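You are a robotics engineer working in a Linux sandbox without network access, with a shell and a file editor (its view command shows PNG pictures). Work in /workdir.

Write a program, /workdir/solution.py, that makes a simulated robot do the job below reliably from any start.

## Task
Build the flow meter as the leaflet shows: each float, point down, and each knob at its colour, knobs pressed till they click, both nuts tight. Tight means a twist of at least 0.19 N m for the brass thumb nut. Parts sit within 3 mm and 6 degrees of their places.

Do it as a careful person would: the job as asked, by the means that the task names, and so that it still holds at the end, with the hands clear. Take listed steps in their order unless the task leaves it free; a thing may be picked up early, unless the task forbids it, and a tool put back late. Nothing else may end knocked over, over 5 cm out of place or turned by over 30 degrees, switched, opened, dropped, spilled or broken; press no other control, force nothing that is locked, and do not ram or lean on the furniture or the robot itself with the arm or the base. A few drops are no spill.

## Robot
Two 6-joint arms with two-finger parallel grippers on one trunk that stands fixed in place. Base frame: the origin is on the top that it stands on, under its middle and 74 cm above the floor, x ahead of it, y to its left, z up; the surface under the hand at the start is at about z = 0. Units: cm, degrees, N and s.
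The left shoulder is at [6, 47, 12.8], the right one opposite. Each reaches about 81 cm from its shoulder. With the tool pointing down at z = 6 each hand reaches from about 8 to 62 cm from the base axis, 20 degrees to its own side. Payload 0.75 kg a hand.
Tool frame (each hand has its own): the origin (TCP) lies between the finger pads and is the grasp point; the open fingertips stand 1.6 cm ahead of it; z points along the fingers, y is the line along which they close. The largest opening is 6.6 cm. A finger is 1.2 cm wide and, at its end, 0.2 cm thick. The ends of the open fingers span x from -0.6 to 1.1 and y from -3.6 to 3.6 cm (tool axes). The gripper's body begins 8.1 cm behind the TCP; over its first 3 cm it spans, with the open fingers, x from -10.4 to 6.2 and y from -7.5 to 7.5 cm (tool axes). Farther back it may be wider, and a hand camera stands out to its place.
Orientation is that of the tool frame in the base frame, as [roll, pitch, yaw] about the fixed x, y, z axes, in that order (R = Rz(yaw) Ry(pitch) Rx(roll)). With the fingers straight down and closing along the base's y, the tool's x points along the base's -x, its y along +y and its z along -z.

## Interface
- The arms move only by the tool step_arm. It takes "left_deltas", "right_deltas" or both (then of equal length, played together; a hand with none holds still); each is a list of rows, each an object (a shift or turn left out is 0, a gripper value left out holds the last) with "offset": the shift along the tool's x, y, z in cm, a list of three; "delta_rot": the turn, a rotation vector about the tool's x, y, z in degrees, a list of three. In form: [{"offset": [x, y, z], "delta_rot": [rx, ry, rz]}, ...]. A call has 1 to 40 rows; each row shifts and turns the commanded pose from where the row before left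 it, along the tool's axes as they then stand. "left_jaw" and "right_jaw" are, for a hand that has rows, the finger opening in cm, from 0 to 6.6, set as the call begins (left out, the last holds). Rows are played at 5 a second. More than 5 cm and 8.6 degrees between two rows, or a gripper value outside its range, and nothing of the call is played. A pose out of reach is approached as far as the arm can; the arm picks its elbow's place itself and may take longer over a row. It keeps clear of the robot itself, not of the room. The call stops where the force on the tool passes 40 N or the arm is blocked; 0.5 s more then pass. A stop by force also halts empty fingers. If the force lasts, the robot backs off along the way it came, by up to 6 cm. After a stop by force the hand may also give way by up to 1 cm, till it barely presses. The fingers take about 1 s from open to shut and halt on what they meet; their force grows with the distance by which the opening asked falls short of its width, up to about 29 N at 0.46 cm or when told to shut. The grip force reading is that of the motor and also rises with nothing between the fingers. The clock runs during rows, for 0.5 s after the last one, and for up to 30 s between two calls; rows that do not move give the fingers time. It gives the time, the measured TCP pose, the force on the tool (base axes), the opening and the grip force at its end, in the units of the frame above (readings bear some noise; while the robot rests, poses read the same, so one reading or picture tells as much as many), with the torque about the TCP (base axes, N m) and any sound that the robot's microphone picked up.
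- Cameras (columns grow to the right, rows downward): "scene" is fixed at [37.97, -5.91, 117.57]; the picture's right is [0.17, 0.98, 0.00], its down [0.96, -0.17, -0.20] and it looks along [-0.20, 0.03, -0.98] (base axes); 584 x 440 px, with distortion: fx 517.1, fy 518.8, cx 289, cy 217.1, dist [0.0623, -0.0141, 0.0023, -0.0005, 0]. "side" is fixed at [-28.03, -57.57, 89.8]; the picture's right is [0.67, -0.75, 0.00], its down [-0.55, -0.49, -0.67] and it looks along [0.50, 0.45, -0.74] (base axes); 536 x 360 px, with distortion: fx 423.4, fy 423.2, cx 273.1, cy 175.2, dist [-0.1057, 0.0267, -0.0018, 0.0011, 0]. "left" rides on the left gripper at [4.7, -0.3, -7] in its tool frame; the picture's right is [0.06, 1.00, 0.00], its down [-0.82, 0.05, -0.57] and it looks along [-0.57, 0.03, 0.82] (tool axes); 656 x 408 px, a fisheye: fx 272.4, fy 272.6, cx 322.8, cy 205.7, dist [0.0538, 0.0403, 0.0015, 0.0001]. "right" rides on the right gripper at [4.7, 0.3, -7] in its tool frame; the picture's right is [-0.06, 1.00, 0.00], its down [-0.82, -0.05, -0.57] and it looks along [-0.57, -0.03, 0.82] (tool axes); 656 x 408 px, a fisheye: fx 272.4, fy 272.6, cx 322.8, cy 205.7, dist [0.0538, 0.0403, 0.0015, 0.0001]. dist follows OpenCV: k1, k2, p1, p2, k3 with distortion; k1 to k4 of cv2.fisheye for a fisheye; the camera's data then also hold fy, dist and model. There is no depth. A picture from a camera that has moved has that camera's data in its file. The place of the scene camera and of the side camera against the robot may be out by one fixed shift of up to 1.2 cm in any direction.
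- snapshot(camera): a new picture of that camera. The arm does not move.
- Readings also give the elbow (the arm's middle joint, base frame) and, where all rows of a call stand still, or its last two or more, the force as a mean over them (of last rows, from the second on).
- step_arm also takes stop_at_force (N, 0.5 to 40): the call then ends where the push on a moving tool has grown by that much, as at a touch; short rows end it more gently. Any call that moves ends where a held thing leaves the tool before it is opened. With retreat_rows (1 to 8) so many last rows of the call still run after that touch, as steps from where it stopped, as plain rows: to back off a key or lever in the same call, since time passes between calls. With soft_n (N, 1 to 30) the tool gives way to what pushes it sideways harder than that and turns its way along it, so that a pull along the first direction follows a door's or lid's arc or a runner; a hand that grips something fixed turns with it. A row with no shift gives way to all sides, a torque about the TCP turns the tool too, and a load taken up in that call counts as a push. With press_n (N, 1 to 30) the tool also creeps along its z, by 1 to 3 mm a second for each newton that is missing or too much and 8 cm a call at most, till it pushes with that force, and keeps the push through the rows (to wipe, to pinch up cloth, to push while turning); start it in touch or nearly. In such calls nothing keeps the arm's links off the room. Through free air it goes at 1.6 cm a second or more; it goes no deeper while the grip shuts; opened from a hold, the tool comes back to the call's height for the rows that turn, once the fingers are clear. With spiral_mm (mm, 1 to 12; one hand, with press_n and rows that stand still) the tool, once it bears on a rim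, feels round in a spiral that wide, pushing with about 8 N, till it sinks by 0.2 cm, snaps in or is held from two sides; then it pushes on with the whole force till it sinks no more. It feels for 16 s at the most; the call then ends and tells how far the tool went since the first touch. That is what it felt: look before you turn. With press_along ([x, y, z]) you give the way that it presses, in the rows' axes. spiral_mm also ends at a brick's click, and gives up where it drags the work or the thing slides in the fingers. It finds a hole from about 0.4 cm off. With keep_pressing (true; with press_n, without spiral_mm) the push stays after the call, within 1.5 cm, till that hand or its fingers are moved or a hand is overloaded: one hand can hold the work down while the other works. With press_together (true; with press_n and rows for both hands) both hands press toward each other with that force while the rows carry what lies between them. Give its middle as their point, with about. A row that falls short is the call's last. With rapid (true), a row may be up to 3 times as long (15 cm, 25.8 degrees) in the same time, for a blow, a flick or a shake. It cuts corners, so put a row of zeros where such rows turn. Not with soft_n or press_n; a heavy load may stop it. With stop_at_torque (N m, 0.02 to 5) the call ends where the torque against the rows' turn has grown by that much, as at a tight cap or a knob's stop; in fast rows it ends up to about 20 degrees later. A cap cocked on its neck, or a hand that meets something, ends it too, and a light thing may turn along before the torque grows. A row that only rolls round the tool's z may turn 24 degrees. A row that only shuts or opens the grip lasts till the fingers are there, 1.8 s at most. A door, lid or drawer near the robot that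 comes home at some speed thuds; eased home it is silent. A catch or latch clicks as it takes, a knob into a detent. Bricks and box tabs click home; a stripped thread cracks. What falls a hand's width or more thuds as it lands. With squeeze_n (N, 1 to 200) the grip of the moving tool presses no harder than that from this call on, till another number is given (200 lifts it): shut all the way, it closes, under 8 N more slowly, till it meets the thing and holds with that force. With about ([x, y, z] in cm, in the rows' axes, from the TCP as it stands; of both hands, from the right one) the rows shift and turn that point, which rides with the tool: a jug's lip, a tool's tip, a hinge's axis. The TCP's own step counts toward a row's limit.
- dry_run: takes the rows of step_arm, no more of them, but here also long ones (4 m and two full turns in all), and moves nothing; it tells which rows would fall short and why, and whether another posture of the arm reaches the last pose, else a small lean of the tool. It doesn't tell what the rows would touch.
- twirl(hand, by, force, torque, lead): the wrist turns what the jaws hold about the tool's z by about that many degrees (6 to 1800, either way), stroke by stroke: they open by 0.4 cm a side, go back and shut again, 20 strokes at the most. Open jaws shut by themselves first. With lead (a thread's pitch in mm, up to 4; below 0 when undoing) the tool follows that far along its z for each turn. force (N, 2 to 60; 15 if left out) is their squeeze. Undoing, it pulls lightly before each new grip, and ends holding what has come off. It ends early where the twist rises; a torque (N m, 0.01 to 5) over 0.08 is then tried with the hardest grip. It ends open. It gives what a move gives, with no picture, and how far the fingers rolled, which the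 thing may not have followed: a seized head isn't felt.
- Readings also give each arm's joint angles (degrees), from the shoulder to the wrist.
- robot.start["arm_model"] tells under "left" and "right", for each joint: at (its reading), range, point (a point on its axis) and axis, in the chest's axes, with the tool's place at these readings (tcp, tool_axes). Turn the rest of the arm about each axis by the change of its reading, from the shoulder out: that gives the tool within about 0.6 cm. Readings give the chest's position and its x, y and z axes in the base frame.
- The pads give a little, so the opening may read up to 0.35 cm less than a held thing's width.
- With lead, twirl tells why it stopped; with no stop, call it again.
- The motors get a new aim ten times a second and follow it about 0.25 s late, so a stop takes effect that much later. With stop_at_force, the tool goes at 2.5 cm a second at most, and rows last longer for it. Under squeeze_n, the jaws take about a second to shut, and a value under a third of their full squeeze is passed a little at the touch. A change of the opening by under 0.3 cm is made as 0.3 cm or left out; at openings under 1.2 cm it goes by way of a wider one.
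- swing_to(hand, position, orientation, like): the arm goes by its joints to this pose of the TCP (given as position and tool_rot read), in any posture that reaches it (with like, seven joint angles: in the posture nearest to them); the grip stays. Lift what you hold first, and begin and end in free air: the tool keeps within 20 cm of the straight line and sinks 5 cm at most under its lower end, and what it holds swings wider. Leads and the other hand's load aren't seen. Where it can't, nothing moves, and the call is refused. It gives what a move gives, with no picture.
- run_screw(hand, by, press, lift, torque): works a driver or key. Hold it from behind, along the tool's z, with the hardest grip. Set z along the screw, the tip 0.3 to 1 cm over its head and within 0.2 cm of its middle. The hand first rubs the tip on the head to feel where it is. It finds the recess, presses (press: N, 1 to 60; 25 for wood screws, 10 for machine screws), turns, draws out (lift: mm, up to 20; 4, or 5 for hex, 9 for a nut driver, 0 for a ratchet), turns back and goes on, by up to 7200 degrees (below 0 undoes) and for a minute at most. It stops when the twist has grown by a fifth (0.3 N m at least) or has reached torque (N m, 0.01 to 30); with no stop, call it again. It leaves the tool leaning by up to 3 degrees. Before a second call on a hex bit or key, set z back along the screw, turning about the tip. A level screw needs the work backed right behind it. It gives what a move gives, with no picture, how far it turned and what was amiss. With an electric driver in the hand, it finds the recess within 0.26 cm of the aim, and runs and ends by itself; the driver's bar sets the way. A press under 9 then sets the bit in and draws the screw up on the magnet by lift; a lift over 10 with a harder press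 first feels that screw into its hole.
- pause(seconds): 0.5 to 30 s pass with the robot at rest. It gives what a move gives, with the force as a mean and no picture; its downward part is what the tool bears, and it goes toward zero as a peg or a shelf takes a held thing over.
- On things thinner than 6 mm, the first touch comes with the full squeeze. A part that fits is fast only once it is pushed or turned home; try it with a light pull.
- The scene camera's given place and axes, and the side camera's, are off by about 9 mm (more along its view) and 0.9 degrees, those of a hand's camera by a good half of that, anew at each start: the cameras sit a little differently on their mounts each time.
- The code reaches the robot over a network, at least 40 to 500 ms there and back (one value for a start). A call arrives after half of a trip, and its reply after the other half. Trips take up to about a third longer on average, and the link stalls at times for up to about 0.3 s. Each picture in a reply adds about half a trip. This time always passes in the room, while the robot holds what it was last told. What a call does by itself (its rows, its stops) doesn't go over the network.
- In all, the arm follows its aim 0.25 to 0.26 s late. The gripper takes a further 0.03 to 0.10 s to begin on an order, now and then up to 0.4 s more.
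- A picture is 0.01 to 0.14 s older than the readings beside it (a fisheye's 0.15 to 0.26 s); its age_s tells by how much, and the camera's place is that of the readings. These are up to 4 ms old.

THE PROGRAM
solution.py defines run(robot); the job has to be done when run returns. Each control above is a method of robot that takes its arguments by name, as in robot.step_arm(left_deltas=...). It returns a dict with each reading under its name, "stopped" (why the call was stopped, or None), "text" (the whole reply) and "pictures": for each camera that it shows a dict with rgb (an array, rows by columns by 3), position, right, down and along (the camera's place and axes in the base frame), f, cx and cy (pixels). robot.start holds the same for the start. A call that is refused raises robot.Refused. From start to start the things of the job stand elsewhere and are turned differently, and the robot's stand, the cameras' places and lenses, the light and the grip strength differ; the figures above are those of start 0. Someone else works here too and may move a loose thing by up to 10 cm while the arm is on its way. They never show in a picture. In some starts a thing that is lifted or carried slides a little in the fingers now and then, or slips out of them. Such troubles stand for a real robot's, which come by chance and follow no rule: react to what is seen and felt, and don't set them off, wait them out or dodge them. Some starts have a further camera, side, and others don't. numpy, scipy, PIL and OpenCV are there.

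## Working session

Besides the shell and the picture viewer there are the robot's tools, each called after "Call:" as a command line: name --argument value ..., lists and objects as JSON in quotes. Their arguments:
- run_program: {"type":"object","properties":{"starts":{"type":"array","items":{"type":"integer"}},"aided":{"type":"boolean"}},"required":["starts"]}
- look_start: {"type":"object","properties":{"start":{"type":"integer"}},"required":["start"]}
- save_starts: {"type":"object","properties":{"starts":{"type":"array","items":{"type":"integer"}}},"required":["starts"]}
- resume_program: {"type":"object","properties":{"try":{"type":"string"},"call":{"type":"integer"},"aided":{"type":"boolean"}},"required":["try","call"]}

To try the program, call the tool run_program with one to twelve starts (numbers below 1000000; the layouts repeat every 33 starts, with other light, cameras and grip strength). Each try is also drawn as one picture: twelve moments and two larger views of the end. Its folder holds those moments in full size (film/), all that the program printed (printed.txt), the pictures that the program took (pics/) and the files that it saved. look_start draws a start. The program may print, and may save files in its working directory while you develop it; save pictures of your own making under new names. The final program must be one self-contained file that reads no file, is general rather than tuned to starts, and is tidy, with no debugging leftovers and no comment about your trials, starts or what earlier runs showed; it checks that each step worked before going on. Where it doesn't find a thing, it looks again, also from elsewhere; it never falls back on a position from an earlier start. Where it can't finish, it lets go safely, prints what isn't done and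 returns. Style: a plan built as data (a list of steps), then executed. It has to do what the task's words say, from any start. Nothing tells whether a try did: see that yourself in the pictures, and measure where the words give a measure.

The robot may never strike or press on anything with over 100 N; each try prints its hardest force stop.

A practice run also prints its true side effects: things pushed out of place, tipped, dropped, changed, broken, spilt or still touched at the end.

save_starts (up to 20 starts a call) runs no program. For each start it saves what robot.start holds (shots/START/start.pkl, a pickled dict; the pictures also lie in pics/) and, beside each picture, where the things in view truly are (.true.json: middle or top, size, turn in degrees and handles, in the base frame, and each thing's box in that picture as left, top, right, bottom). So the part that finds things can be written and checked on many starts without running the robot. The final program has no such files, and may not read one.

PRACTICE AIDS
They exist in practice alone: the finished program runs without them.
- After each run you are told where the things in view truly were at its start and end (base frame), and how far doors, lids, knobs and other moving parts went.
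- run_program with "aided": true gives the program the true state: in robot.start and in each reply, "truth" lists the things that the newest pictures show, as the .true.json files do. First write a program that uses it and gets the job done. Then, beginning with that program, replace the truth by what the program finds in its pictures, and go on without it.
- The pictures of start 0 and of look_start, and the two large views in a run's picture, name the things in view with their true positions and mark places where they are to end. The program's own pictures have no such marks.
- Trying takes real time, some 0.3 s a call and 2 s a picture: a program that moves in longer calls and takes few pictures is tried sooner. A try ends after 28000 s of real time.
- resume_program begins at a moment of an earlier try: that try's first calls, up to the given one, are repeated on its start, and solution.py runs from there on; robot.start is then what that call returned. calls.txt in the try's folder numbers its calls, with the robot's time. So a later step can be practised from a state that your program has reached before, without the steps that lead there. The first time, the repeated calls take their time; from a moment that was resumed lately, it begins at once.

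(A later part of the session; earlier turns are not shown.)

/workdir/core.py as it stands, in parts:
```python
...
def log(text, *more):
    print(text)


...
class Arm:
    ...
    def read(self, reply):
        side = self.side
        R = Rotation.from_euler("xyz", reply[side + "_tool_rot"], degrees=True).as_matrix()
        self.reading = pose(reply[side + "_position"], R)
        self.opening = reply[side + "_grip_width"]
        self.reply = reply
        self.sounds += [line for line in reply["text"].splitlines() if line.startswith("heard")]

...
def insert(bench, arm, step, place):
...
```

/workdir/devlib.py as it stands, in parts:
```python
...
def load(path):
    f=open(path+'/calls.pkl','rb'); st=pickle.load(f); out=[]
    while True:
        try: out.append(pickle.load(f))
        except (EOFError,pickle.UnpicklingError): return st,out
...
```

```bash
cd /workdir && cat tmp/c.py tmp/pic.py tmp/tr.py; python3 tmp/c.py 041_start235 310 330 | cut -c1-260
```

```text
from dv import *
st,calls=load('runs/'+sys.argv[1]); a=int(sys.argv[2]); b=int(sys.argv[3]); 
for i,(n,kw,r) in enumerate(calls):
    if a<=i+1<=b:
        h='left' if 'left_deltas' in kw or kw.get('hand')=='left' else 'right' if 'right_deltas' in kw or kw.get('hand')=='right' else None
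        if isinstance(r,str) or not h: print(i+1,n,r if isinstance(r,str) else ''); continue
        extra=[l for l in r['text'].splitlines() if not l.startswith(('left','right','chest','time_s'))]
        print(i+1,n,len(kw.get(h+'_deltas',[])),{k:v for k,v in kw.items() if 'deltas' not in k},r.get('time_s'),r.get(h+'_position'),r.get(h+'_contact_force'),r.get(h+'_grip_width'),*extra)
import sys; sys.path.insert(0,'/workdir')
from devlib import load
import numpy as np, cv2
st,calls=load('/workdir/runs/'+sys.argv[1]); ims=[]
for c in map(int,sys.argv[2:]):
    n,kw,r=calls[c-1]; ims.append(cv2.putText(np.ascontiguousarray(r['pictures'][kw['camera']]['rgb'][:,:,::-1]),str(c),(5,20),0,.6,(0,255,255)))
if len(ims)%2: ims.append(0*ims[0])
cv2.imwrite('/workdir/tmp/o.png',np.vstack([np.hstack(ims[i:i+2]) for i in range(0,len(ims),2)]))
# truth track of one thing: tr.py RUN name [from]
import sys; sys.path.insert(0,'/workdir')
from devlib import load
import numpy as np
st,calls=load('/workdir/runs/'+sys.argv[1]); last=None; a=int(sys.argv[3]) if len(sys.argv)>3 else 0; b=int(sys.argv[4]) if len(sys.argv)>4 else 9999
for i,(n,kw,r) in enumerate(calls):
    if isinstance(r,str) or not a<=i+1<=b: continue
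    T=[(tuple(t['centre']),t.get('tilt'),t.get('yaw',t.get('turn'))) for t in r.get('truth') or [] if sys.argv[2] in t['name'] and 'holder' not in t['name']]
    if T and T!=last: print(i+1,n,*T)
    last=T or last
310 step_arm 3 {} 608.1 [28.01, -5.08, 6.1] [0.7, -1.2, 1.9] 1.9
311 step_arm 4 {} 609.6 [28.03, -5.12, 5.59] [2.0, -4.6, 6.1] 1.9
312 step_arm 3 {} 610.9 [28.02, -5.07, 5.55] [-0.5, 2.0, 2.9] 1.9
313 step_arm 1 {'press_n': 8, 'spiral_mm': 3} 628.5 [28.02, -4.95, 4.81] [-6.3, -19.0, 11.2] 1.9 the left tool went since the first touch: [0.02, 0.08, 0.01]
314 step_arm 1 {'left_jaw': 2.7} 629.6 [28.55, -4.6, 4.6] [-8.4, -11.7, 6.1] 2.94
315 step_arm 4 {} 631.7 [28.53, -4.44, 4.58] [-7.3, -21.2, -23.7] 3.14
316 pause 
317 snapshot 
318 step_arm 10 {'left_jaw': 0.0} 636.0 [33.29, -1.27, 5.58] [-1.5, 2.3, -2.4] 1.85
319 step_arm 5 {} 637.8 [31.2, -2.22, 5.07] [1.5, -5.7, 7.5] 1.85
320 step_arm 4 {} 639.3 [31.25, -2.25, 5.04] [-4.0, 5.1, 13.7] 1.85
321 step_arm 4 {} 640.8 [31.27, -2.27, 5.03] [-4.9, 8.4, 14.0] 1.85
322 step_arm 4 {} 642.3 [31.29, -2.29, 5.03] [-6.9, 9.2, 15.3] 1.85
323 step_arm 4 {} 643.8 [31.31, -2.3, 5.02] [-0.9, -0.3, 15.9] 1.85
324 step_arm 4 {} 645.3 [31.3, -2.3, 5.02] [-6.4, 7.7, 13.4] 1.85
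325 step_arm 4 {} 646.8 [31.34, -2.31, 5.0] [-2.2, 1.9, 15.2] 1.85
326 step_arm 4 {} 648.3 [31.34, -2.32, 5.0] [-0.8, 0.3, 15.5] 1.85
327 step_arm 3 {} 650.0 [31.34, -2.2, 4.96] [-3.3, 6.2, -1.1] 1.83 stops so far: 1, the hardest at 40 N stopped in row 3 (left hand): the force on the tool passed its limit at 40 N (the readings are from after the stop); the commanded pose is now the measured 
328 pause 
329 step_arm 1 {'left_jaw': 2.83} 652.3 [31.21, -2.34, 4.97] [2.3, -6.3, 3.4] 2.83 stops so far: 1, the hardest at 40 N
330 step_arm 2 {} 653.6 [29.28, -3.25, 6.38] [-3.6, 10.1, -1.5] 2.84 stops so far: 1, the hardest at 40 N
```

```bash
cd /workdir && cat src/20_arm.py src/60_bench.py
```

```text
# ---------------------------------------------------------------- the arms

UPPER_ARM, FOREARM, HAND = np.array([6.0, 0.0, 30.0]), 30.0, 20.0
JOINT_LOW = np.array([-165, -95, 22, -110, 14, -170.0])
JOINT_HIGH = np.array([165, 66, 165, 110, 122, 170.0])
SLACK = np.array([0.2, 0.5, 0.3, 0.12, 0.17, 0.22])  # how far friction holds each joint behind its aim
STIFFNESS = np.array([43, 265, 227, 10.4, 37, 10.4])  # N m for each radian
ROLL = np.eye(6)[5]
WIDE_OPEN = 6.6


class Arm:
    """One arm with its gripper and camera.

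    The joints' readings are off by constant offsets, and the shoulder is not
    quite where it is said to be; the calibration finds both. joints and pose
    are the corrected ones, and so are all goals.
    """

    def __init__(self, robot, side):
        self.robot, self.side = robot, side
        start = robot.start
        self.shoulder = np.add(start["arm_model"][side]["point"][1], start["chest position"])
        self.outward = np.sign(self.shoulder[1])
        self.offsets, self.misplaced, self.sag = np.zeros(6), pose(), np.zeros(6)
        self.sounds = []
        self.read(start)
        self.given_mount = inverse(self.reading) @ camera_pose(start["pictures"][side])
        self.mount, self.seen_mount = self.given_mount, None
        self.command = self.reading
        self.jaw = self.opening
        self.load = None

    def links(self, q):
        """The elbow's and the wrist's places and the tool's pose at these joint angles."""
        q = np.moveaxis(np.asarray(q, float), -1, 0)
        upper = turn(Z, q[0]) @ turn(Y, q[1])
        fore = upper @ turn(Y, q[2] - 90)
        tool = fore @ turn(X, q[3]) @ turn(Y, q[4]) @ turn(X, q[5]) @ turn(Y, 90)
        elbow = self.shoulder + upper @ UPPER_ARM
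        wrist = elbow + FOREARM * fore[..., 0]
        tool = pose(wrist + HAND * tool[..., 2], tool)
        return apply(self.misplaced, elbow), apply(self.misplaced, wrist), self.misplaced @ tool

    def tool_at(self, q):
        return self.links(q)[2]

    def joints_for(self, tool, spare=0.05):
        """Joint angles, elbow up, for tool poses; NaN where the arm has not this much length to spare."""
        tool = inverse(self.misplaced) @ tool
        x, y, z = np.moveaxis(tool[..., :3, 3] - HAND * tool[..., :3, 2] - self.shoulder, -1, 0)
        far, upper = np.sqrt(x * x + y * y + z * z), norm(UPPER_ARM)
        short = far > upper + FOREARM - spare
        at_shoulder = np.arccos(np.clip((upper**2 + far**2 - FOREARM**2) / (2 * upper * far), -1, 1))
        at_elbow = np.arccos(np.clip((upper**2 + FOREARM**2 - far**2) / (2 * upper * FOREARM), -1, 1))
        crank = np.arctan2(UPPER_ARM[0], UPPER_ARM[2])
        a, b, c = np.degrees([np.arctan2(y, x), np.arctan2(np.hypot(x, y), z) - at_shoulder - crank,
                              np.pi - at_elbow + crank])
        M = np.swapaxes(turn(Z, a) @ turn(Y, b + c - 90), -1, -2) @ tool[..., :3, :3] @ turn(Y, -90)
        d, e, f = np.degrees([np.arctan2(M[..., 1, 0], -M[..., 2, 0]), np.arccos(np.clip(M[..., 0, 0], -1, 1)),
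                              np.arctan2(M[..., 0, 1], M[..., 0, 2])])
        return np.where(short[..., None], np.nan, np.stack([a, b, c, d, e, f], -1))

    def leeway(self, q):
        """How far joint angles are from the nearest end of their range; below 0 out of reach."""
        return np.nan_to_num(np.minimum(q - JOINT_LOW, JOINT_HIGH - q).min(-1), nan=-99)

    def read(self, reply):
        side = self.side
        R = Rotation.from_euler("xyz", reply[side + "_tool_rot"], degrees=True).as_matrix()
        self.reading = pose(reply[side + "_position"], R)
        self.opening = reply[side + "_grip_width"]
        self.reply = reply
        self.sounds += [line for line in reply["text"].splitlines() if line.startswith("heard")]

    def corrected(self, reading):
        """The true joint angles at a pose as the robot reads it."""
        return self.joints_for(self.misplaced @ reading, -np.inf) + self.offsets

    def as_read(self, q):
        return inverse(self.misplaced) @ self.tool_at(np.asarray(q) - self.offsets)

    @property
    def joints(self):
        return self.corrected(self.reading)

    @property
    def pose(self):
        return self.tool_at(self.joints)

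    def divide(self, path, step, angle, eased=False):
        """The path from its first set of joint angles on, in legs of at most this step and angle."""
        if not np.isfinite(path).all():
            raise Trouble(f"the {self.side} arm is too short")
        legs = []
        for a, b in zip(path, path[1:]):
            poses = self.tool_at(np.linspace(a, b, 7))
            moves = 6 * twist_of(inverse(poses[:-1]) @ poses[1:])
            count = max(norm(moves[:, :3], axis=1).max() / step, norm(moves[:, 3:], axis=1).max() / angle,
                        np.abs(b - a).max() / angle)
            parts = np.linspace(0, 1, int(1.5 * count + 3 if eased else count + 2))[1:, None]
            legs += list(a + (b - a) * (parts**2 * (3 - 2 * parts) if eased else parts))
        return np.array(legs)

    def rows(self, poses):
        """Rows that lead through these poses, to two decimals as the robot takes them, and the pose at their end."""
        rows, here = [], self.command
        for goal in poses:
            step = np.round(twist_of(inverse(here) @ goal), 2)
            rows.append({"offset": step[:3].tolist(), "delta_rot": step[3:].tolist()})
            here = here @ twist(step)
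        return {self.side + "_deltas": rows}, here

    def can_reach(self, path):
        """Whether the robot itself finds that the arm can take these joint angles in turn."""
        rows = self.rows(self.as_read(self.divide([self.joints, *path], 15, 30)))[0]
        return "fall short" not in self.robot.dry_run(**rows)["text"]

    def send(self, goals, jaw=None, **options):
        """Plays a row for each pose, given as the robot reads it. Only a call with options may end early."""
        settings = dict(options)
        if jaw is not None:
            self.jaw = settings[self.side + "_jaw"] = float(np.clip(jaw, 0, WIDE_OPEN))
        for first in range(0, len(goals), 40):
            rows, end = self.rows(goals[first:first + 40])
            self.read(self.robot.step_arm(**rows, **settings))
            why = self.reply["stopped"] or ("out of reach" if "out of reach" in self.reply["text"] else None)
            self.command = self.reading if why else end
            if why and not options:
                raise Trouble(f"the {self.side} arm stopped: {why}")

    def play(self, aims, jaw=None, **options):
        """Aims at each set of joint angles in turn."""
        self.send(self.as_read(self.divide([self.corrected(self.command), *aims], 4.5, 8.0)), jaw, **options)

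    def roll(self, by):
        """Turns the wrist alone; gives the twist (N m) that is read against a clockwise turn."""
        self.send(self.command @ pose(R=turn(Z, np.linspace(0, by, int(abs(by) / 20) + 2)[1:])))
        return self.reply[self.side + "_wrist_torque"][2]

    def follow(self, path, jaw=None, eased=False, learn=0.7):
        """Moves through joint angles, aiming beyond them by what each joint sags and sticks."""
        path = self.divide([self.joints, *path], 3.5, 6.5, eased)
        heading = np.clip(np.diff(path, axis=0, prepend=[self.joints]) / 0.05, -1, 1)
        self.play(path + self.sag + SLACK * heading, jaw)
        self.sag = np.clip(self.sag + learn * np.abs(heading[-1]) * (path[-1] - self.joints), -2, 2)

    def slide(self, goal, step=0.8, **options):
        """Moves the tool on a straight line to a pose."""
        count = int(norm(goal[:3, 3] - self.pose[:3, 3]) / step) + 1
        self.follow(self.joints_for(between(self.pose, goal, np.linspace(0, 1, count + 1)[1:])), **options)

    def settle(self, goal, tolerance, point=(0, 0, 1), tries=8):
        """Brings a point of the tool level with and over its place at the goal.

        Each try backs off a little and comes down again, so that friction
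        holds every joint from the side from which it goes on.
        """
        q, lower = self.joints_for(np.array([goal, shifted(goal, -0.5 * Z)]))
        down = np.where(lower - q < -0.01, -1, 1)
        back = q - down * [0.3, 0.6, 0.7, 0.4, 0.5, 0.4]
        sag, heights = self.sag, []
        for count in range(tries):
            miss = apply(self.pose, point) - apply(goal, point)
            heights.append(miss[2])
            if norm(miss * [1, 1, 0.5]) < tolerance * (1 + 0.1 * count):
                return
            if count > 2 and min(heights[-3:]) > 0.28 and self.reply[self.side + "_contact_force"][2] > 5:
                self.sag = sag
                raise Trouble(f"something is in the {self.side} hand's way")
            self.follow([back, q - 0.2 * down, q], learn=0.6)

    def push(self, force, point, shift=(0, 0, 0)):
        """Aims each joint at a shift of the tool, and beyond by as much as makes a point of it bear with a force (N)."""
        q = self.joints
        levers = (apply(self.tool_at(q + 0.01 * np.eye(6)), point) - apply(self.pose, point)) / np.radians(0.01)
        beyond = np.degrees(0.01 * levers @ force / STIFFNESS) + np.nan_to_num(self.joints_for(shifted(self.pose, shift)) - q)
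        beyond += SLACK * np.clip(beyond / 0.2, -1, 1)
        self.play(np.linspace(self.corrected(self.command), q + self.sag + beyond, 4)[1:])

    def grip(self, jaw):
        self.send([self.command], jaw)

    def rest(self, seconds=0.5):
        self.read(self.robot.pause(seconds=seconds))


def camera_pose(picture):
    axes = np.array([picture["right"], picture["down"], picture["along"]], float).T
    return pose(picture["position"], Rotation.from_matrix(axes).as_matrix())


# ---------------------------------------------------------------- the bench

def furniture(arms):
    """The table, the camera's pole and the arms' eight-sided feet."""
    table = Shape("table", [block(-60, 120, -120, 120, -20, 0)])
    pole = Shape("pole", [post(0, 0, 5.8, 0, 7), post(0, 0, 3.8, 0, 20), post(0, 0, 2.6, 0, 90)])
    plate = Shape("foot plate", [block(-10.2, 10.2, -4.2, 4.2, 0, 1.5), block(-4.2, 4.2, -10.2, 10.2, 0, 1.5)])
    foot = Shape("foot", [post(0, 0, 7, 0, 8), post(0, 0, 6, 0, 17), block(-20, -6, -5.5, 5.5, 0, 8)])
    return [Thing(table, pose()), Thing(pole, pose())] + [
        Thing(shape, flat(*arm.shoulder[:2], 0, yaw)) for arm in arms for shape, yaw in ((plate, 0), (plate, 45), (foot, 0))]


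UNEXPLORED = [Thing(Shape("parts", [block(12, 60, -40, 40, 0, 16.5)]), pose()),
              Thing(Shape("leaflet", [block(0, 10, -40, 50, 0, 32)]), pose((37, 0, 0), turn(Y, 28)))]


def unseen(arms):
    """What a travelling hand keeps clear of besides: whatever may stand on the mat, and the drums round the feet."""
    drums = [post(*arm.shoulder[:2], DRUM_RADIUS - 1.5, 0, DRUM_HEIGHT - 1.5) for arm in arms]
    return Thing(Shape("unseen things", [block(-10, 62, -64, 64, 0, 3), *drums]), pose())


class Bench:
    """The two arms, and what is known of the things round them."""

    def __init__(self, robot):
        self.robot = robot
        self.arms = [Arm(robot, side) for side in ("left", "right")]
        self.fixed, self.unseen = furniture(self.arms), unseen(self.arms)
        self.things = list(UNEXPLORED)
        self.meter = None
        self.chance = np.random.default_rng(0)

    def other(self, arm):
        return self.arms[1 - self.arms.index(arm)]

    def look(self, arm):
        arm.rest()
        self.other(arm).read(arm.reply)
        return View(self.robot.snapshot(camera=arm.side)["pictures"][arm.side], arm)

    def standing(self, *left_out):
        return [thing for thing in self.things if thing.state not in ("held", "missing") and thing not in left_out]

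    def held(self, *arms):
        return [Thing(arm.load.part.shape, arm.pose @ arm.load.pose) for arm in arms if arm.load]

    def space(self, arm, balls, left_out=(), idle=None, added=()):
        """The arm's room; idle gives the other arm's joint angles, if not those that it has now."""
        other = self.other(arm)
        middles, radii = arm_balls(other, other.joints if idle is None else idle, COARSE_HAND)
        bulk = Thing(Shape("arm", [post(x, y, r, z - r, z + r) for (x, y, z), r in zip(middles, radii)]), pose())
        return Space(arm, solids_of([*self.fixed, bulk, *self.held(other), *self.standing(*left_out), *added]), balls)

    def balls(self, arm):
        """Balls in the tool's frame that fill the hand and what it holds."""
        held = [filling(arm.load.part.shape, arm.load.pose)] if arm.load else []
        return np.vstack([hand_balls(arm.opening), *held])

    def way(self, arm, goal, jaw=None):
        """A free way for the arm, with what it holds, to these joint angles; empty if there is none."""
        balls = self.balls(arm) if jaw is None else np.vstack([self.balls(arm), hand_balls(jaw)])
        return self.space(arm, balls, added=[self.unseen]).route(arm.joints, goal)

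    def travel(self, arm, *goals, jaw=None):
        """Takes the arm to the first of these sets of joint angles to which it finds a way."""
        for goal in goals:
            way = self.way(arm, goal, jaw)
            if way:
                return arm.follow(way, jaw, eased=True)
        raise Trouble(f"the {arm.side} arm finds no free way")

    def park(self, arm):
        if np.abs(arm.joints - parked(arm)).max() > 4:
            self.travel(arm, parked(arm), jaw=WIDE_OPEN)


def overhead(arm, inward, radius, height, lean=0):
    """Joint angles that hold the tool at a bearing and distance from the shoulder."""
    bearing = -inward * arm.outward
    place = arm.shoulder * [1, 1, 0] + radius * turn(Z, bearing) @ X + height * Z
    return arm.joints_for(pose(place, downward(bearing, lean)))


def parked(arm):
    return overhead(arm, -10, 24, 26)
```

```bash
cd /workdir && python3 tmp/pic.py 041_start235 305 317 && python3 tmp/tr.py 041_start235 "blue knob" 280 345 | cut -c1-200; python3 - <<'E'
import sys; sys.path.insert(0,'/workdir')
from devlib import load
st,calls=load('/workdir/runs/041_start235')
for i in range(308,320):
    n,kw,r=calls[i]
    if n=='step_arm':
        print(i+1,r['left_position'],r['left_tool_rot'],r['left_joint angles'],r['left_contact_force'],r['left_wrist_torque'],r['left_grip_width'],r['left_gripper_force'])
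        if i+1 in (313,314,315): print(kw); 
print(calls[312][2]['text'])
E
```

```text
309 [28.01, -5.15, 6.18] [179.3, 1.7, 165.8] [67.8, 48.9, 0.0, 44.7, -1.8, 85.9, 53.6] [0.6, -2.5, 1.4] [0.04, 0.06, 0.04] 1.9 33.2
310 [28.01, -5.08, 6.1] [178.9, 1.6, 165.8] [67.8, 49.2, 0.0, 44.4, -1.9, 86.4, 53.6] [0.7, -1.2, 1.9] [0.04, 0.04, 0.05] 1.9 32.9
311 [28.03, -5.12, 5.59] [179.1, 1.7, 165.7] [67.8, 49.2, 0.0, 45.4, -1.9, 85.2, 53.6] [2.0, -4.6, 6.1] [0.15, 0.1, -0.04] 1.9 32.5
312 [28.02, -5.07, 5.55] [179.2, 1.8, 165.7] [67.7, 48.9, 0.0, 46.0, -1.9, 84.8, 53.6] [-0.5, 2.0, 2.9] [-0.13, 0.07, 0.03] 1.9 33.0
313 [28.02, -4.95, 4.81] [-178.0, 1.5, 159.7] [66.9, 46.6, 0.0, 51.8, 0.3, 79.3, 46.5] [-6.3, -19.0, 11.2] [0.09, 0.07, 0.1] 1.9 33.3
{'left_deltas': [{'offset': [0.0, 0.0, 0.0], 'delta_rot': [0.0, 0.0, 0.0]}], 'press_n': 8, 'spiral_mm': 3}
314 [28.55, -4.6, 4.6] [-178.1, 1.5, 160.0] [66.3, 46.4, 0.0, 52.4, 0.2, 78.8, 46.3] [-8.4, -11.7, 6.1] [-0.01, 0.19, 0.14] 2.94 8.2
{'left_deltas': [{'offset': [-0.0, -0.0, 0.0], 'delta_rot': [-0.0, 0.0, 0.0]}], 'left_jaw': 2.7}
315 [28.53, -4.44, 4.58] [-175.8, 0.9, 155.7] [65.4, 45.0, 0.0, 55.3, 2.7, 76.3, 40.5] [-7.3, -21.2, -23.7] [-0.2, -0.53, 0.29] 3.14 13.5
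{'left_deltas': [{'offset': [-0.61, 0.36, -1.68], 'delta_rot': [4.33, -0.86, 5.34]}, {'offset': [-0.01, -0.03, -0.75], 'delta_rot': [-0.0, -0.01, -0.04]}, {'offset': [-0.02, -0.04, -0.75], 'delta_rot': [-0.0, 0.0, -0.04]}, {'offset': [-0.01, -0.03, -0.75], 'delta_rot': [-0.0, 0.0, -0.04]}]}
318 [33.29, -1.27, 5.58] [177.4, -0.1, 121.3] [61.5, 46.2, 0.0, 51.0, -2.6, 83.1, 3.1] [-1.5, 2.3, -2.4] [-0.08, 0.01, 0.07] 1.85 33.2
319 [31.2, -2.22, 5.07] [176.9, -0.3, 120.8] [64.0, 46.2, 0.0, 52.0, -3.0, 82.4, 5.1] [1.5, -5.7, 7.5] [0.08, 0.14, 0.05] 1.85 33.4
320 [31.25, -2.25, 5.04] [177.3, -0.7, 120.8] [63.8, 46.8, 0.0, 50.9, -2.6, 83.3, 4.8] [-4.0, 5.1, 13.7] [0.08, 0.18, 0.03] 1.85 33.3
time_s: 628.5
left_position: [28.02, -4.95, 4.81]
left_tool_rot: [-178.0, 1.5, 159.7]
left_contact_force: [-6.3, -19.0, 11.2]
left_mean force: [-3.35, -3.24, 9.31]
left_wrist_torque: [0.09, 0.07, 0.1]
left_grip_width: 1.9
left_gripper_force: 33.3
left_joint angles: [66.9, 46.6, 0.0, 51.8, 0.3, 79.3, 46.5]
left_elbow: [16.1, 23.18, 29.09]
right_position: [29.72, -50.71, 26.55]
right_tool_rot: [176.4, 2.5, 168.6]
right_contact_force: [-0.5, 0.1, 0.2]
right_mean force: [0.28, 0.12, -0.03]
right_wrist_torque: [0.0, -0.01, -0.03]
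right_grip_width: 6.59
right_gripper_force: 0.0
right_joint angles: [-11.9, -23.8, 0.0, 106.5, 3.6, 94.8, -0.2]
right_elbow: [-0.48, -45.6, 42.7]
left joints allow a turn about the tool's z of: [220.0, -120.0]
the left tool went since the first touch: [0.02, 0.08, 0.01]
chest position: [-0.0, -0.01, 12.81]
chest axes: [[1.0, 0.0, 0.0001], [0.0, 1.0, 0.0], [-0.0001, 0.0, 1.0]]
```

View /workdir/tmp/o.png

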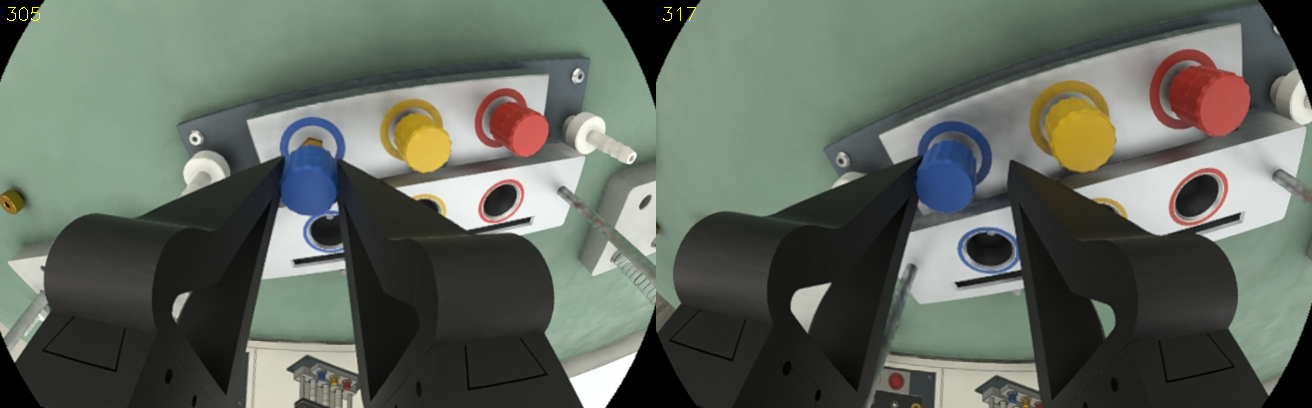

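```bash
cd /workdir && grep -h "spiral" runs/0[2-4]*/log.txt | cut -c1-200 | tail -40; echo; grep -c "spiral" runs/03[789]*/calls.txt | grep -v ":0"; head -5 runs/039_start354/calls.txt | cut -c1-200; echo; grep -h "spiral" runs/03[789]*/calls.txt | cut -c1-200 | head -20
```

```text
 422   749   spiral [ 0.5   0.71  1.35 -0.03 -0.47] F [-1.4, 1.0, 11.0] 1.89 ['the left tool went since the first touch: [0.8, -0.03, -0.01]']
 456   801   spiral [-0.29 -0.73  1.08 -0.52 -0.8 ] F [-1.1, -1.4, 3.6] 1.89 ['the left tool went since the first touch: [-0.84, 0.24, -0.31]']
 513   901   spiral [ 0.04 -0.07  1.35 -0.3  -0.77] F [-4.0, 6.4, 7.1] 1.89 ['the left tool went since the first touch: [-0.13, 0.19, 0.0]']
 553   970   spiral [ 0.49 -0.    1.33  0.07 -1.46] F [2.6, -4.4, 14.3] 1.89 ['the left tool went since the first touch: [0.03, -0.08, 0.0]']
 261   505   spiral [ 0.14 -0.03  0.09  0.24 -0.61] F [0.6, 0.1, 2.2] 1.89 ['the left tool went since the first touch: [0.0, -0.02, -0.73]', 'stopped in row 1 (left hand): it sank and bears again, or 
 745  1165   spiral [-0.03 -0.45 -0.06 -1.27  0.21] F [1.0, 4.1, 4.2] 4.37 ['the right tool went since the first touch: [0.03, -0.53, -2.96]', 'stopped in row 1 (right hand): it sank and bears again, 
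 190   357   spiral [ 0.08  0.03  0.09 -0.5  -1.14] F [-1.1, 1.5, -0.3] 1.87 ['the left tool went since the first touch: [-0.06, 0.11, -0.75]', 'stopped in row 1 (left hand): it sank and bears again, 
 254   447   spiral [ 0.08 -0.01  0.01 -0.83 -1.27] F [0.4, 0.6, 4.4] 1.89 ['the left tool went since the first touch: [-0.05, 0.29, -0.95]', 'stopped in row 1 (left hand): it sank and bears again, or
 427   718   spiral [ 0.3  -0.02 -0.23 -0.07 -1.03] F [-5.5, 7.8, 9.7] 1.88 ['the left tool went since the first touch: [0.02, 0.04, -0.15]']
 258   434   spiral [ 0.04  0.01  0.17  0.54 -0.31] F [-0.2, 1.0, 2.4] 1.87 ['the left tool went since the first touch: [-0.01, 0.04, -0.74]', 'stopped in row 1 (left hand): it sank and bears again, o
1741  3090   spiral [ 0.64 -0.04 -0.05  0.15 -0.09] F [-1.2, -0.5, 2.3] 1.85 ['the right tool went since the first touch: [0.39, 0.27, -0.79]', 'stopped in row 1 (right hand): it sank and bears again,
 231   457   spiral [ 0.09  0.03 -0.01  0.18 -0.33] F [-1.3, -0.5, 3.9] 1.89 ['the left tool went since the first touch: [-0.09, 0.06, -0.83]', 'stopped in row 1 (left hand): it sank and bears again, 
 280   549   spiral [ 0.17  0.02  0.05  0.2  -1.48] F [2.7, -7.4, 5.0] 1.89 ['the left tool went since the first touch: [-0.14, 0.09, -0.89]', 'stopped in row 1 (left hand): it sank and bears again, o
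 190   370   spiral [ 0.1   0.05  0.09  0.3  -0.51] F [-1.8, 7.2, 10.1] 1.87 ['the left tool went since the first touch: [0.0, -0.03, 0.0]']
 276   502   spiral [0.09 0.03 0.16 0.45 0.08] F [-1.4, 0.8, 1.4] 1.85 ['the left tool went since the first touch: [-0.04, 0.04, -0.76]', 'stopped in row 1 (left hand): it sank and bears again, or is 
 239   425   spiral [ 0.07  0.    0.15  0.02 -0.66] F [-2.5, 4.4, -1.4] 1.89 ['the left tool went since the first touch: [0.0, 0.08, -0.76]', 'stopped in row 1 (left hand): it sank and bears again, or
 313   628   spiral [ 0.05 -0.01  0.08 -3.33  0.11] F [-6.3, -19.0, 11.2] 1.9 ['the left tool went since the first touch: [0.02, 0.08, 0.01]']

1 3.7 s step_arm
2 9.7 s step_arm
3 18.5 s step_arm
4 22.5 s step_arm
5 23.7 s pause
```

```bash
cd /workdir && cp solution.py tmp/dev041.py && cat > solution.py <<'E'
def show(tag, r):
    print(tag, r["time_s"], r["left_position"], r["left_tool_rot"], r["left_contact_force"], r["left_grip_width"], r["stopped"])
def run(robot):
    show("start", robot.start)
    for k in range(4):
        r = robot.step_arm(left_deltas=[{"offset": [0, 0, 0.1]}] * 5, stop_at_force=0.5)
        show("nudge", r); print([l for l in r["text"].splitlines() if not l.startswith(("left", "right", "chest"))])
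        if r["stopped"]: break
    show("pause", robot.pause(seconds=1))
    show("open", robot.step_arm(left_deltas=[{}], left_jaw=2.7))
    show("up", robot.step_arm(left_deltas=[{"offset": [0, 0, -1]}] * 4))
    robot.snapshot(camera="left")
E
cat devlib.py | head -80
```

```text
"""dev only: records all robot calls so that a run can be looked into afterwards"""
import pickle, traceback, sys, time, numpy as np
class Recorder:
    def __init__(s,robot):
        s._r=robot; s.start=robot.start; s.Refused=robot.Refused; s.n=0; s._f=open('calls.pkl','wb'); pickle.dump(robot.start,s._f); s.last=robot.start; s.base=0; s.truth=robot.start.get('truth')
    def __getattr__(s,name):
        def call(**kw):
            s.n+=1
            try: r=getattr(s._r,name)(**kw)
            except s.Refused as e: pickle.dump((name,kw,str(e)),s._f); s._f.flush(); raise
            pickle.dump((name,kw,r),s._f); s._f.flush(); s.last=r if 'time_s' in r else s.last; s.truth=r.get('truth'); return r
        return call
    def __reduce__(s): return (type(None),())
def load(path):
    f=open(path+'/calls.pkl','rb'); st=pickle.load(f); out=[]
    while True:
        try: out.append(pickle.load(f))
        except (EOFError,pickle.UnpicklingError): return st,out
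class Replay:
    class Refused(Exception): pass
    class End(BaseException): pass
    def __init__(s,path,stop=None): s.start,s.calls=load(path); s.n=0; s.stop=stop or len(s.calls); s.last=s.start
    def __getattr__(s,name):
        def call(**kw):
            if s.n>=s.stop: raise s.End()
            nm,k,r=s.calls[s.n]; s.n+=1
            if nm!=name: raise s.End(f'diverged at {s.n}: {name} for {nm}')
            if isinstance(r,str): raise s.Refused(r)
            s.last=r; return r
        return call
    def __reduce__(s): return (type(None),())
def guarded(f,*a):
    try: return f(*a)
    except Exception:
        t=traceback.format_exc(); open('error.txt','w').write(t); print('CRASH',' | '.join(l.strip() for l in t.splitlines()[-7:] if not set(l.strip())<=set('^~ ')))
def save_state(bench,extra=None):
    import core
    r=bench.robot; n=r.n+getattr(r,'base',0); t=r.last['time_s']
    names={id(v):v.name for v in shapes_of(core)}
    class P(pickle.Pickler):
        def persistent_id(s,o): return names.get(id(o))
    with open('state_%.1f.pkl'%t,'wb') as f: P(f).dump((bench,extra,n))
    print('[state call %d t %.0f]'%(n,t))
def shapes_of(core):
    L=[v for v in vars(core).values() if isinstance(v,core.Shape)]
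    return L+list(core.KNOBS.values())+list(core.FLOATS.values())
def read_state(path,robot=None):
    import core
    names={v.name:v for v in shapes_of(core)}
    class U(pickle.Unpickler):
        def persistent_load(s,k): return names[k]
    bench,extra,n=U(open(path,'rb')).load(); bench.robot=robot
    for a in bench.arms: a.robot=robot
    if robot is not None: robot.base=n
    return bench,extra
def resume_state(robot):
    import glob,os,re
    t=robot.start['time_s']
    if t<1: return None
    k=re.search(r'start(\d+)',os.getcwd()).group(1); best=None
    for f in sorted(glob.glob('/workdir/runs/*_start%s/state_*.pkl'%k)):
        if abs(float(f.split('state_')[1][:-4])-t)<1.5:
            b,e=read_state(f,robot); d=max(np.abs(np.array(robot.start[a.side+'_position'])-a.reading[:3,3]).max() for a in b.arms)
            if best is None or d<=best[0]: best=(d,f)
    print('resumed',best); b,e=read_state(best[1],robot)
    for a in b.arms: a.read(robot.start)
    return b,e

def dev_run(G,robot):
    """runs the program of globals G with a recorder, a log file with the truth beside estimates, and saved states"""
    import types,os,re,glob
    rec=Recorder(robot); f=open('log.txt','w'); B=[]; t0=time.time(); ns=types.SimpleNamespace(**G)
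    def log(text,part=None,where=None):
        if part is not None and B and B[0].meter is not None:
            m=B[0].meter.pose[:3,3]; off=m-np.array([round((m[0]-2)/5)*5+2,round(m[1]/5)*5,0]); c=G['apply'](where,part.shape.middle)-off*[1,1,0]
            w=part.shape.name.split(); T=[t for t in rec.truth or [] if all(x in t['name'] for x in w) and 'holder' not in t['name']]
            if T:
                t=min(T,key=lambda t:np.linalg.norm(c-t['centre'])); text+=' | err %s tilt %.0f/%s'%(np.round(c-t['centre'],2),G['tilt_of'](where),t.get('tilt'))
        f.write('%4d %5.0f %s\n'%(rec.n+rec.base,rec.last['time_s'],text)); f.flush()
    G['log']=log
```

Call:
resume_program --try "041_start235" --call 313

```text
start 235: the program ran to its end; ended at 634 s after 5 calls; force stops 0; side effects: none; picture: runs/042_start235/film.png
truly, at the start (base frame, cm): flow tube middle [41.0, 31.5, 5.1], turned -86.0 degrees; red float middle [35.6, 25.6, 2.6], turned -86.0 degrees; outlet stopper middle [29.4, 11.0, 2.9], turned 115.0 degrees; flow tube middle [41.4, 26.0, 5.1], turned -86.0 degrees; yellow float middle [24.6, 24.3, 1.1], turned -89.0 degrees; outlet stopper middle [28.1, -10.3, 2.9], turned 77.0 degrees; flow tube middle [41.7, 20.5, 5.1], turned -86.0 degrees; blue float middle [24.9, 33.8, 1.1], turned 63.0 degrees; outlet stopper middle [40.8, -44.8, 2.3], turned 40.0 degrees; spacer sleeve middle [36.4, -18.1, 4.9], turned -91.0 degrees; spacer sleeve middle [36.3, -35.7, 4.9], turned -91.0 degrees; backing plate middle [40.1, -26.9, 5.3], turned -91.0 degrees; head bar middle [11.8, -25.1, 0.8], turned 122.0 degrees; red valve knob middle [28.4, 17.6, 0.9], turned -27.0 degrees; yellow valve knob middle [34.1, 41.8, 0.9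], turned 109.0 degrees; blue valve knob middle [8.5, 12.9, 0.9], turned -78.0 degrees
truly, at the end (base frame, cm): flow tube middle [41.0, 31.5, 5.1], turned -86.0 degrees; red float middle [35.6, 25.6, 2.6], turned -86.0 degrees; outlet stopper middle [29.4, 11.0, 2.9], turned 115.0 degrees; flow tube middle [41.4, 26.0, 5.1], turned -86.0 degrees; yellow float middle [24.6, 24.3, 1.1], turned -89.0 degrees; outlet stopper middle [28.1, -10.3, 2.9], turned 77.0 degrees; flow tube middle [41.7, 20.5, 5.1], turned -86.0 degrees; blue float middle [24.9, 33.8, 1.1], turned 63.0 degrees; outlet stopper middle [40.8, -44.8, 2.3], turned 40.0 degrees; spacer sleeve middle [36.4, -18.1, 4.9], turned -91.0 degrees; spacer sleeve middle [36.3, -35.7, 4.9], turned -91.0 degrees; backing plate middle [40.1, -26.9, 5.3], turned -91.0 degrees; head bar middle [11.8, -25.1, 0.8], turned 122.0 degrees; red valve knob middle [27.8, 4.6, 3.8], turned -86.0 degrees; yellow valve knob middle [27.8, 0.0, 3.8], turned 35.0 degrees; blue valve knob middle [27.8, -4.6, 3.9], turned 9.0 degrees
start 628.5 [28.02, -4.94, 4.81] [-178.0, 1.5, 159.7] [-6.4, -19.2, 11.0] 1.9 None
nudge 629.5 [28.03, -4.97, 4.84] [-177.9, 1.5, 159.7] [-2.3, 4.6, -1.5] 1.9 stopped in row 2 (left hand): the force on the tool changed by as much as was asked; the commanded pose now lies on the row's line, as far along as the tool got
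['time_s: 629.5', "stopped in row 2 (left hand): the force on the tool changed by as much as was asked; the commanded pose now lies on the row's line, as far along as the tool got"]
pause 631.2 [28.03, -4.97, 4.85] [-177.9, 1.5, 159.7] [-2.9, 3.8, -2.0] 1.9 None
open 632.3 [27.99, -4.89, 4.85] [-178.1, 1.3, 159.7] [-1.2, 3.0, -0.2] 2.7 None
up 633.9 [27.8, -4.45, 7.5] [-178.8, 0.7, 159.6] [-0.5, 1.0, -3.6] 2.7 None
```

```bash
cd /workdir && cat > solution.py <<'E'
def show(tag, r):
    print(tag, r["time_s"], r["left_position"], r["left_tool_rot"], r["left_contact_force"], r["left_grip_width"], r["stopped"])
def run(robot):
    s = robot.start
    show("start", s)
    r = robot.swing_to(hand="left", position=s["left_position"], orientation=s["left_tool_rot"], like=s["left_joint angles"])
    show("swing", r); print([l for l in r["text"].splitlines() if not l.startswith(("left", "right", "chest"))])
    show("pause", robot.pause(seconds=1))
    show("open", robot.step_arm(left_deltas=[{}], left_jaw=2.7))
    show("up", robot.step_arm(left_deltas=[{"offset": [0, 0, -1]}] * 4))
E
```

```text
(no output)
```

Call:
resume_program --try "041_start235" --call 313

```text
start 235: the program ran to its end; ended at 634 s after 4 calls; force stops 0; side effects: fm knob blue is still touched; picture: runs/043_start235/film.png
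truly, at the start (base frame, cm): flow tube middle [41.0, 31.5, 5.1], turned -86.0 degrees; red float middle [35.6, 25.6, 2.6], turned -86.0 degrees; outlet stopper middle [29.4, 11.0, 2.9], turned 115.0 degrees; flow tube middle [41.4, 26.0, 5.1], turned -86.0 degrees; yellow float middle [24.6, 24.3, 1.1], turned -89.0 degrees; outlet stopper middle [28.1, -10.3, 2.9], turned 77.0 degrees; flow tube middle [41.7, 20.5, 5.1], turned -86.0 degrees; blue float middle [24.9, 33.8, 1.1], turned 63.0 degrees; outlet stopper middle [40.8, -44.8, 2.3], turned 40.0 degrees; spacer sleeve middle [36.4, -18.1, 4.9], turned -91.0 degrees; spacer sleeve middle [36.3, -35.7, 4.9], turned -91.0 degrees; backing plate middle [40.1, -26.9, 5.3], turned -91.0 degrees; head bar middle [11.8, -25.1, 0.8], turned 122.0 degrees; red valve knob middle [28.4, 17.6, 0.9], turned -27.0 degrees; yellow valve knob middle [34.1, 41.8, 0.9], turned 109.0 degrees; blue valve knob middle [8.5, 12.9, 0.9], turned -78.0 degrees
truly, at the end (base frame, cm): flow tube middle [41.0, 31.5, 5.1], turned -86.0 degrees; red float middle [35.6, 25.6, 2.6], turned -86.0 degrees; outlet stopper middle [29.4, 11.0, 2.9], turned 115.0 degrees; flow tube middle [41.4, 26.0, 5.1], turned -86.0 degrees; yellow float middle [24.6, 24.3, 1.1], turned -89.0 degrees; outlet stopper middle [28.1, -10.3, 2.9], turned 77.0 degrees; flow tube middle [41.7, 20.5, 5.1], turned -86.0 degrees; blue float middle [24.9, 33.8, 1.1], turned 63.0 degrees; outlet stopper middle [40.8, -44.8, 2.3], turned 40.0 degrees; spacer sleeve middle [36.4, -18.1, 4.9], turned -91.0 degrees; spacer sleeve middle [36.3, -35.7, 4.9], turned -91.0 degrees; backing plate middle [40.1, -26.9, 5.3], turned -91.0 degrees; head bar middle [11.8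, -25.1, 0.8], turned 122.0 degrees; red valve knob middle [27.8, 4.6, 3.8], turned -86.0 degrees; yellow valve knob middle [27.8, 0.0, 3.8], turned 35.0 degrees; blue valve knob middle [27.8, -4.6, 3.9], turned -26.0 degrees
start 628.5 [28.02, -4.94, 4.81] [-178.0, 1.5, 159.7] [-6.4, -19.2, 11.0] 1.9 None
swing 629.5 [28.03, -4.97, 4.82] [-177.8, 1.5, 159.7] [0.1, -0.2, 9.0] 1.9 None
['time_s: 629.5']
pause 631.2 [28.03, -4.98, 4.82] [-177.8, 1.5, 159.7] [-0.5, 1.5, 8.1] 1.9 None
open 632.3 [27.98, -4.86, 4.19] [-178.3, 1.1, 159.7] [-0.4, -0.9, 2.2] 2.7 None
up 633.8 [27.45, -4.24, 5.89] [179.9, -0.8, 159.5] [0.5, -0.2, -3.4] 2.72 None
```

```bash
cd /workdir && grep -n "press_n\|stop_at\|options" src/*.py | cut -c1-170; python3 - <<'E'
import glob,re,collections,numpy as np
A=collections.defaultdict(list); P=[]
for f in sorted(glob.glob('/workdir/runs/0[234]*/log.txt')):
    if int(f.split('/')[3][:3])<24: continue
    L=open(f).read().splitlines(); name=None; tries=[]
    for l in L:
        t=l[11:]
        m=re.match(r'(.*?) (left|right) cost',t)
        if m: name=m.group(1).split()[-1]; tries=[]
        if t.startswith('  plunged [') and 'F' in t:
            v=np.array(re.search(r'\[(.*?)\]',t).group(1).split(),float); tries.append([v,v,False])
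        if t.startswith('  borne') and tries:
            tries[-1][1]=np.array(re.search(r'\[(.*?)\]',t).group(1).split(),float)
        if t.startswith('  spiral') and tries: tries[-1][2]=True
        if t.startswith('  release') and tries:
            A[name].append(len(tries))
            if name=='knob': P.append((f.split('/')[3],tries))
            tries=[]
for k,v in A.items(): print(k,len(v),sorted(collections.Counter(v).items()))
for r,t in P:
    if len(t)>=3: print(r,*['(%.2f %.2f)%s'%(a[0],a[1],'S' if s else '') for a,b,s in t])
# success against offset
X=[(np.hypot(*a[:2]),i==len(t)-1 and not s) for r,t in P for i,(a,b,s) in enumerate(t)]
X=np.array(X,float)
for lo,hi in ((0,.04),(.04,.06),(.06,.08),(.08,.1),(.1,.13),(.13,.17),(.17,1)):
    m=(X[:,0]>=lo)&(X[:,0]<hi); print(lo,hi,m.sum(),X[m,1].mean().round(2))
E
```

```text
src/20_arm.py:121:    def send(self, goals, jaw=None, **options):
src/20_arm.py:122:        """Plays a row for each pose, given as the robot reads it. Only a call with options may end early."""
src/20_arm.py:123:        settings = dict(options)
src/20_arm.py:131:            if why and not options:
src/20_arm.py:134:    def play(self, aims, jaw=None, **options):
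src/20_arm.py:136:        self.send(self.as_read(self.divide([self.corrected(self.command), *aims], 4.5, 8.0)), jaw, **options)
src/20_arm.py:150:    def slide(self, goal, step=0.8, **options):
src/20_arm.py:153:        self.follow(self.joints_for(between(self.pose, goal, np.linspace(0, 1, count + 1)[1:])), **options)
src/52_finder.py:42:        self.options, self.spots = [], {}
src/52_finder.py:58:            self.options.append((thing, found))
src/52_finder.py:61:        """The best of the options that have this much support: one for each part, and one for each spot."""
src/52_finder.py:63:        for thing, found in sorted(self.options, key=lambda option: -option[1].score * (6 + max(option[1].pose[2, 2], 0))):
src/65_survey.py:24:    options = arm.joints_for(pose(place - (axes @ ahead[..., None])[..., 0], axes))
src/65_survey.py:25:    return options[arm.leeway(options) > 3]
src/65_survey.py:30:    options = postures_facing(arm, place, np.arange(-20, 41, 10.0), [23.0, 27.0])
src/65_survey.py:31:    options = options[np.abs(options[:, 3]) < 45]
src/65_survey.py:32:    options = options[bench.space(arm, hand_balls(WIDE_OPEN)).clearance(options) > 2]
src/65_survey.py:33:    if not len(options):
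src/65_survey.py:35:    scaled = options * [2, 1, 1, 1, 1, 0.4]
src/65_survey.py:39:    return sorted(options[chosen], key=lambda q: q[5])
src/80_skills.py:232:            arm.send([arm.command], press_n=8, spiral_mm=3)
src/80_skills.py:293:    options = postures_facing(witness, apply(where, 2.5 * Z), np.arange(0, 61, 10.0), np.arange(18, 34, 3.0))
src/80_skills.py:295:    options = options[space.clearance(options) > 2.8]
src/80_skills.py:296:    if not len(options):
src/80_skills.py:298:    rays = (inverse(bench.meter.pose) @ witness.tool_at(options) @ witness.mount)[:, :3, 3] - (SLOT_X, 0, DECK)
src/80_skills.py:301:             + np.abs(options[:, 3]) / 500)
src/80_skills.py:302:    bench.travel(witness, *options[np.argsort(costs)[:12]], jaw=0)
src/80_skills.py:303:    log(f"  witness {len(options)} {witness.joints} ray {(inverse(bench.meter.pose) @ witness.pose @ witness.mount)[:3, 3] - (SLOT_X, 0, DECK)}")
knob 201 [(1, 152), (2, 35), (3, 13), (6, 1)]
sleeve 131 [(1, 130), (2, 1)]
tube 191 [(1, 185), (2, 3), (3, 3)]
float 180 [(1, 178), (2, 2)]
stopper 167 [(1, 166), (2, 1)]
bar 56 [(1, 51), (2, 4), (3, 1)]
nut 100 [(1, 97), (2, 2), (3, 1)]
033_start77 (0.15 -0.05) (0.13 -0.03) (0.14 -0.04)S
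033_start77 (0.07 -0.02) (0.11 -0.11) (0.17 -0.26)S
033_start78 (0.03 0.13) (0.02 0.20) (0.08 0.02)
033_start80 (0.15 0.01) (0.27 0.09) (0.11 0.00)
033_start82 (0.06 0.03) (0.05 0.01) (0.04 0.06)S
035_start178 (0.08 0.15) (0.09 0.13) (0.07 0.07)
035_start195 (0.08 0.05) (0.06 0.05) (0.08 -0.01)
035_start196 (-0.01 0.09) (-0.02 0.03) (0.02 0.13)S
036_start201 (0.15 0.11) (-0.00 0.08) (0.10 0.00)
036_start201 (0.21 -0.08) (0.18 0.23) (0.25 0.14)S
036_start206 (0.14 0.17) (0.00 0.25) (0.02 0.00)S
036_start206 (0.08 0.13) (0.00 0.10) (0.04 0.06)S (0.00 0.17) (0.02 0.08) (0.04 0.03)
036_start220 (0.12 0.09) (0.14 -0.04) (0.13 0.00)S
041_start235 (0.06 -0.10) (0.20 -0.14) (0.09 -0.06)S
0 0.04 18 0.78
0.04 0.06 17 0.94
0.06 0.08 45 0.87
0.08 0.1 53 0.87
0.1 0.13 73 0.82
0.13 0.17 42 0.38
0.17 1 19 0.11
```

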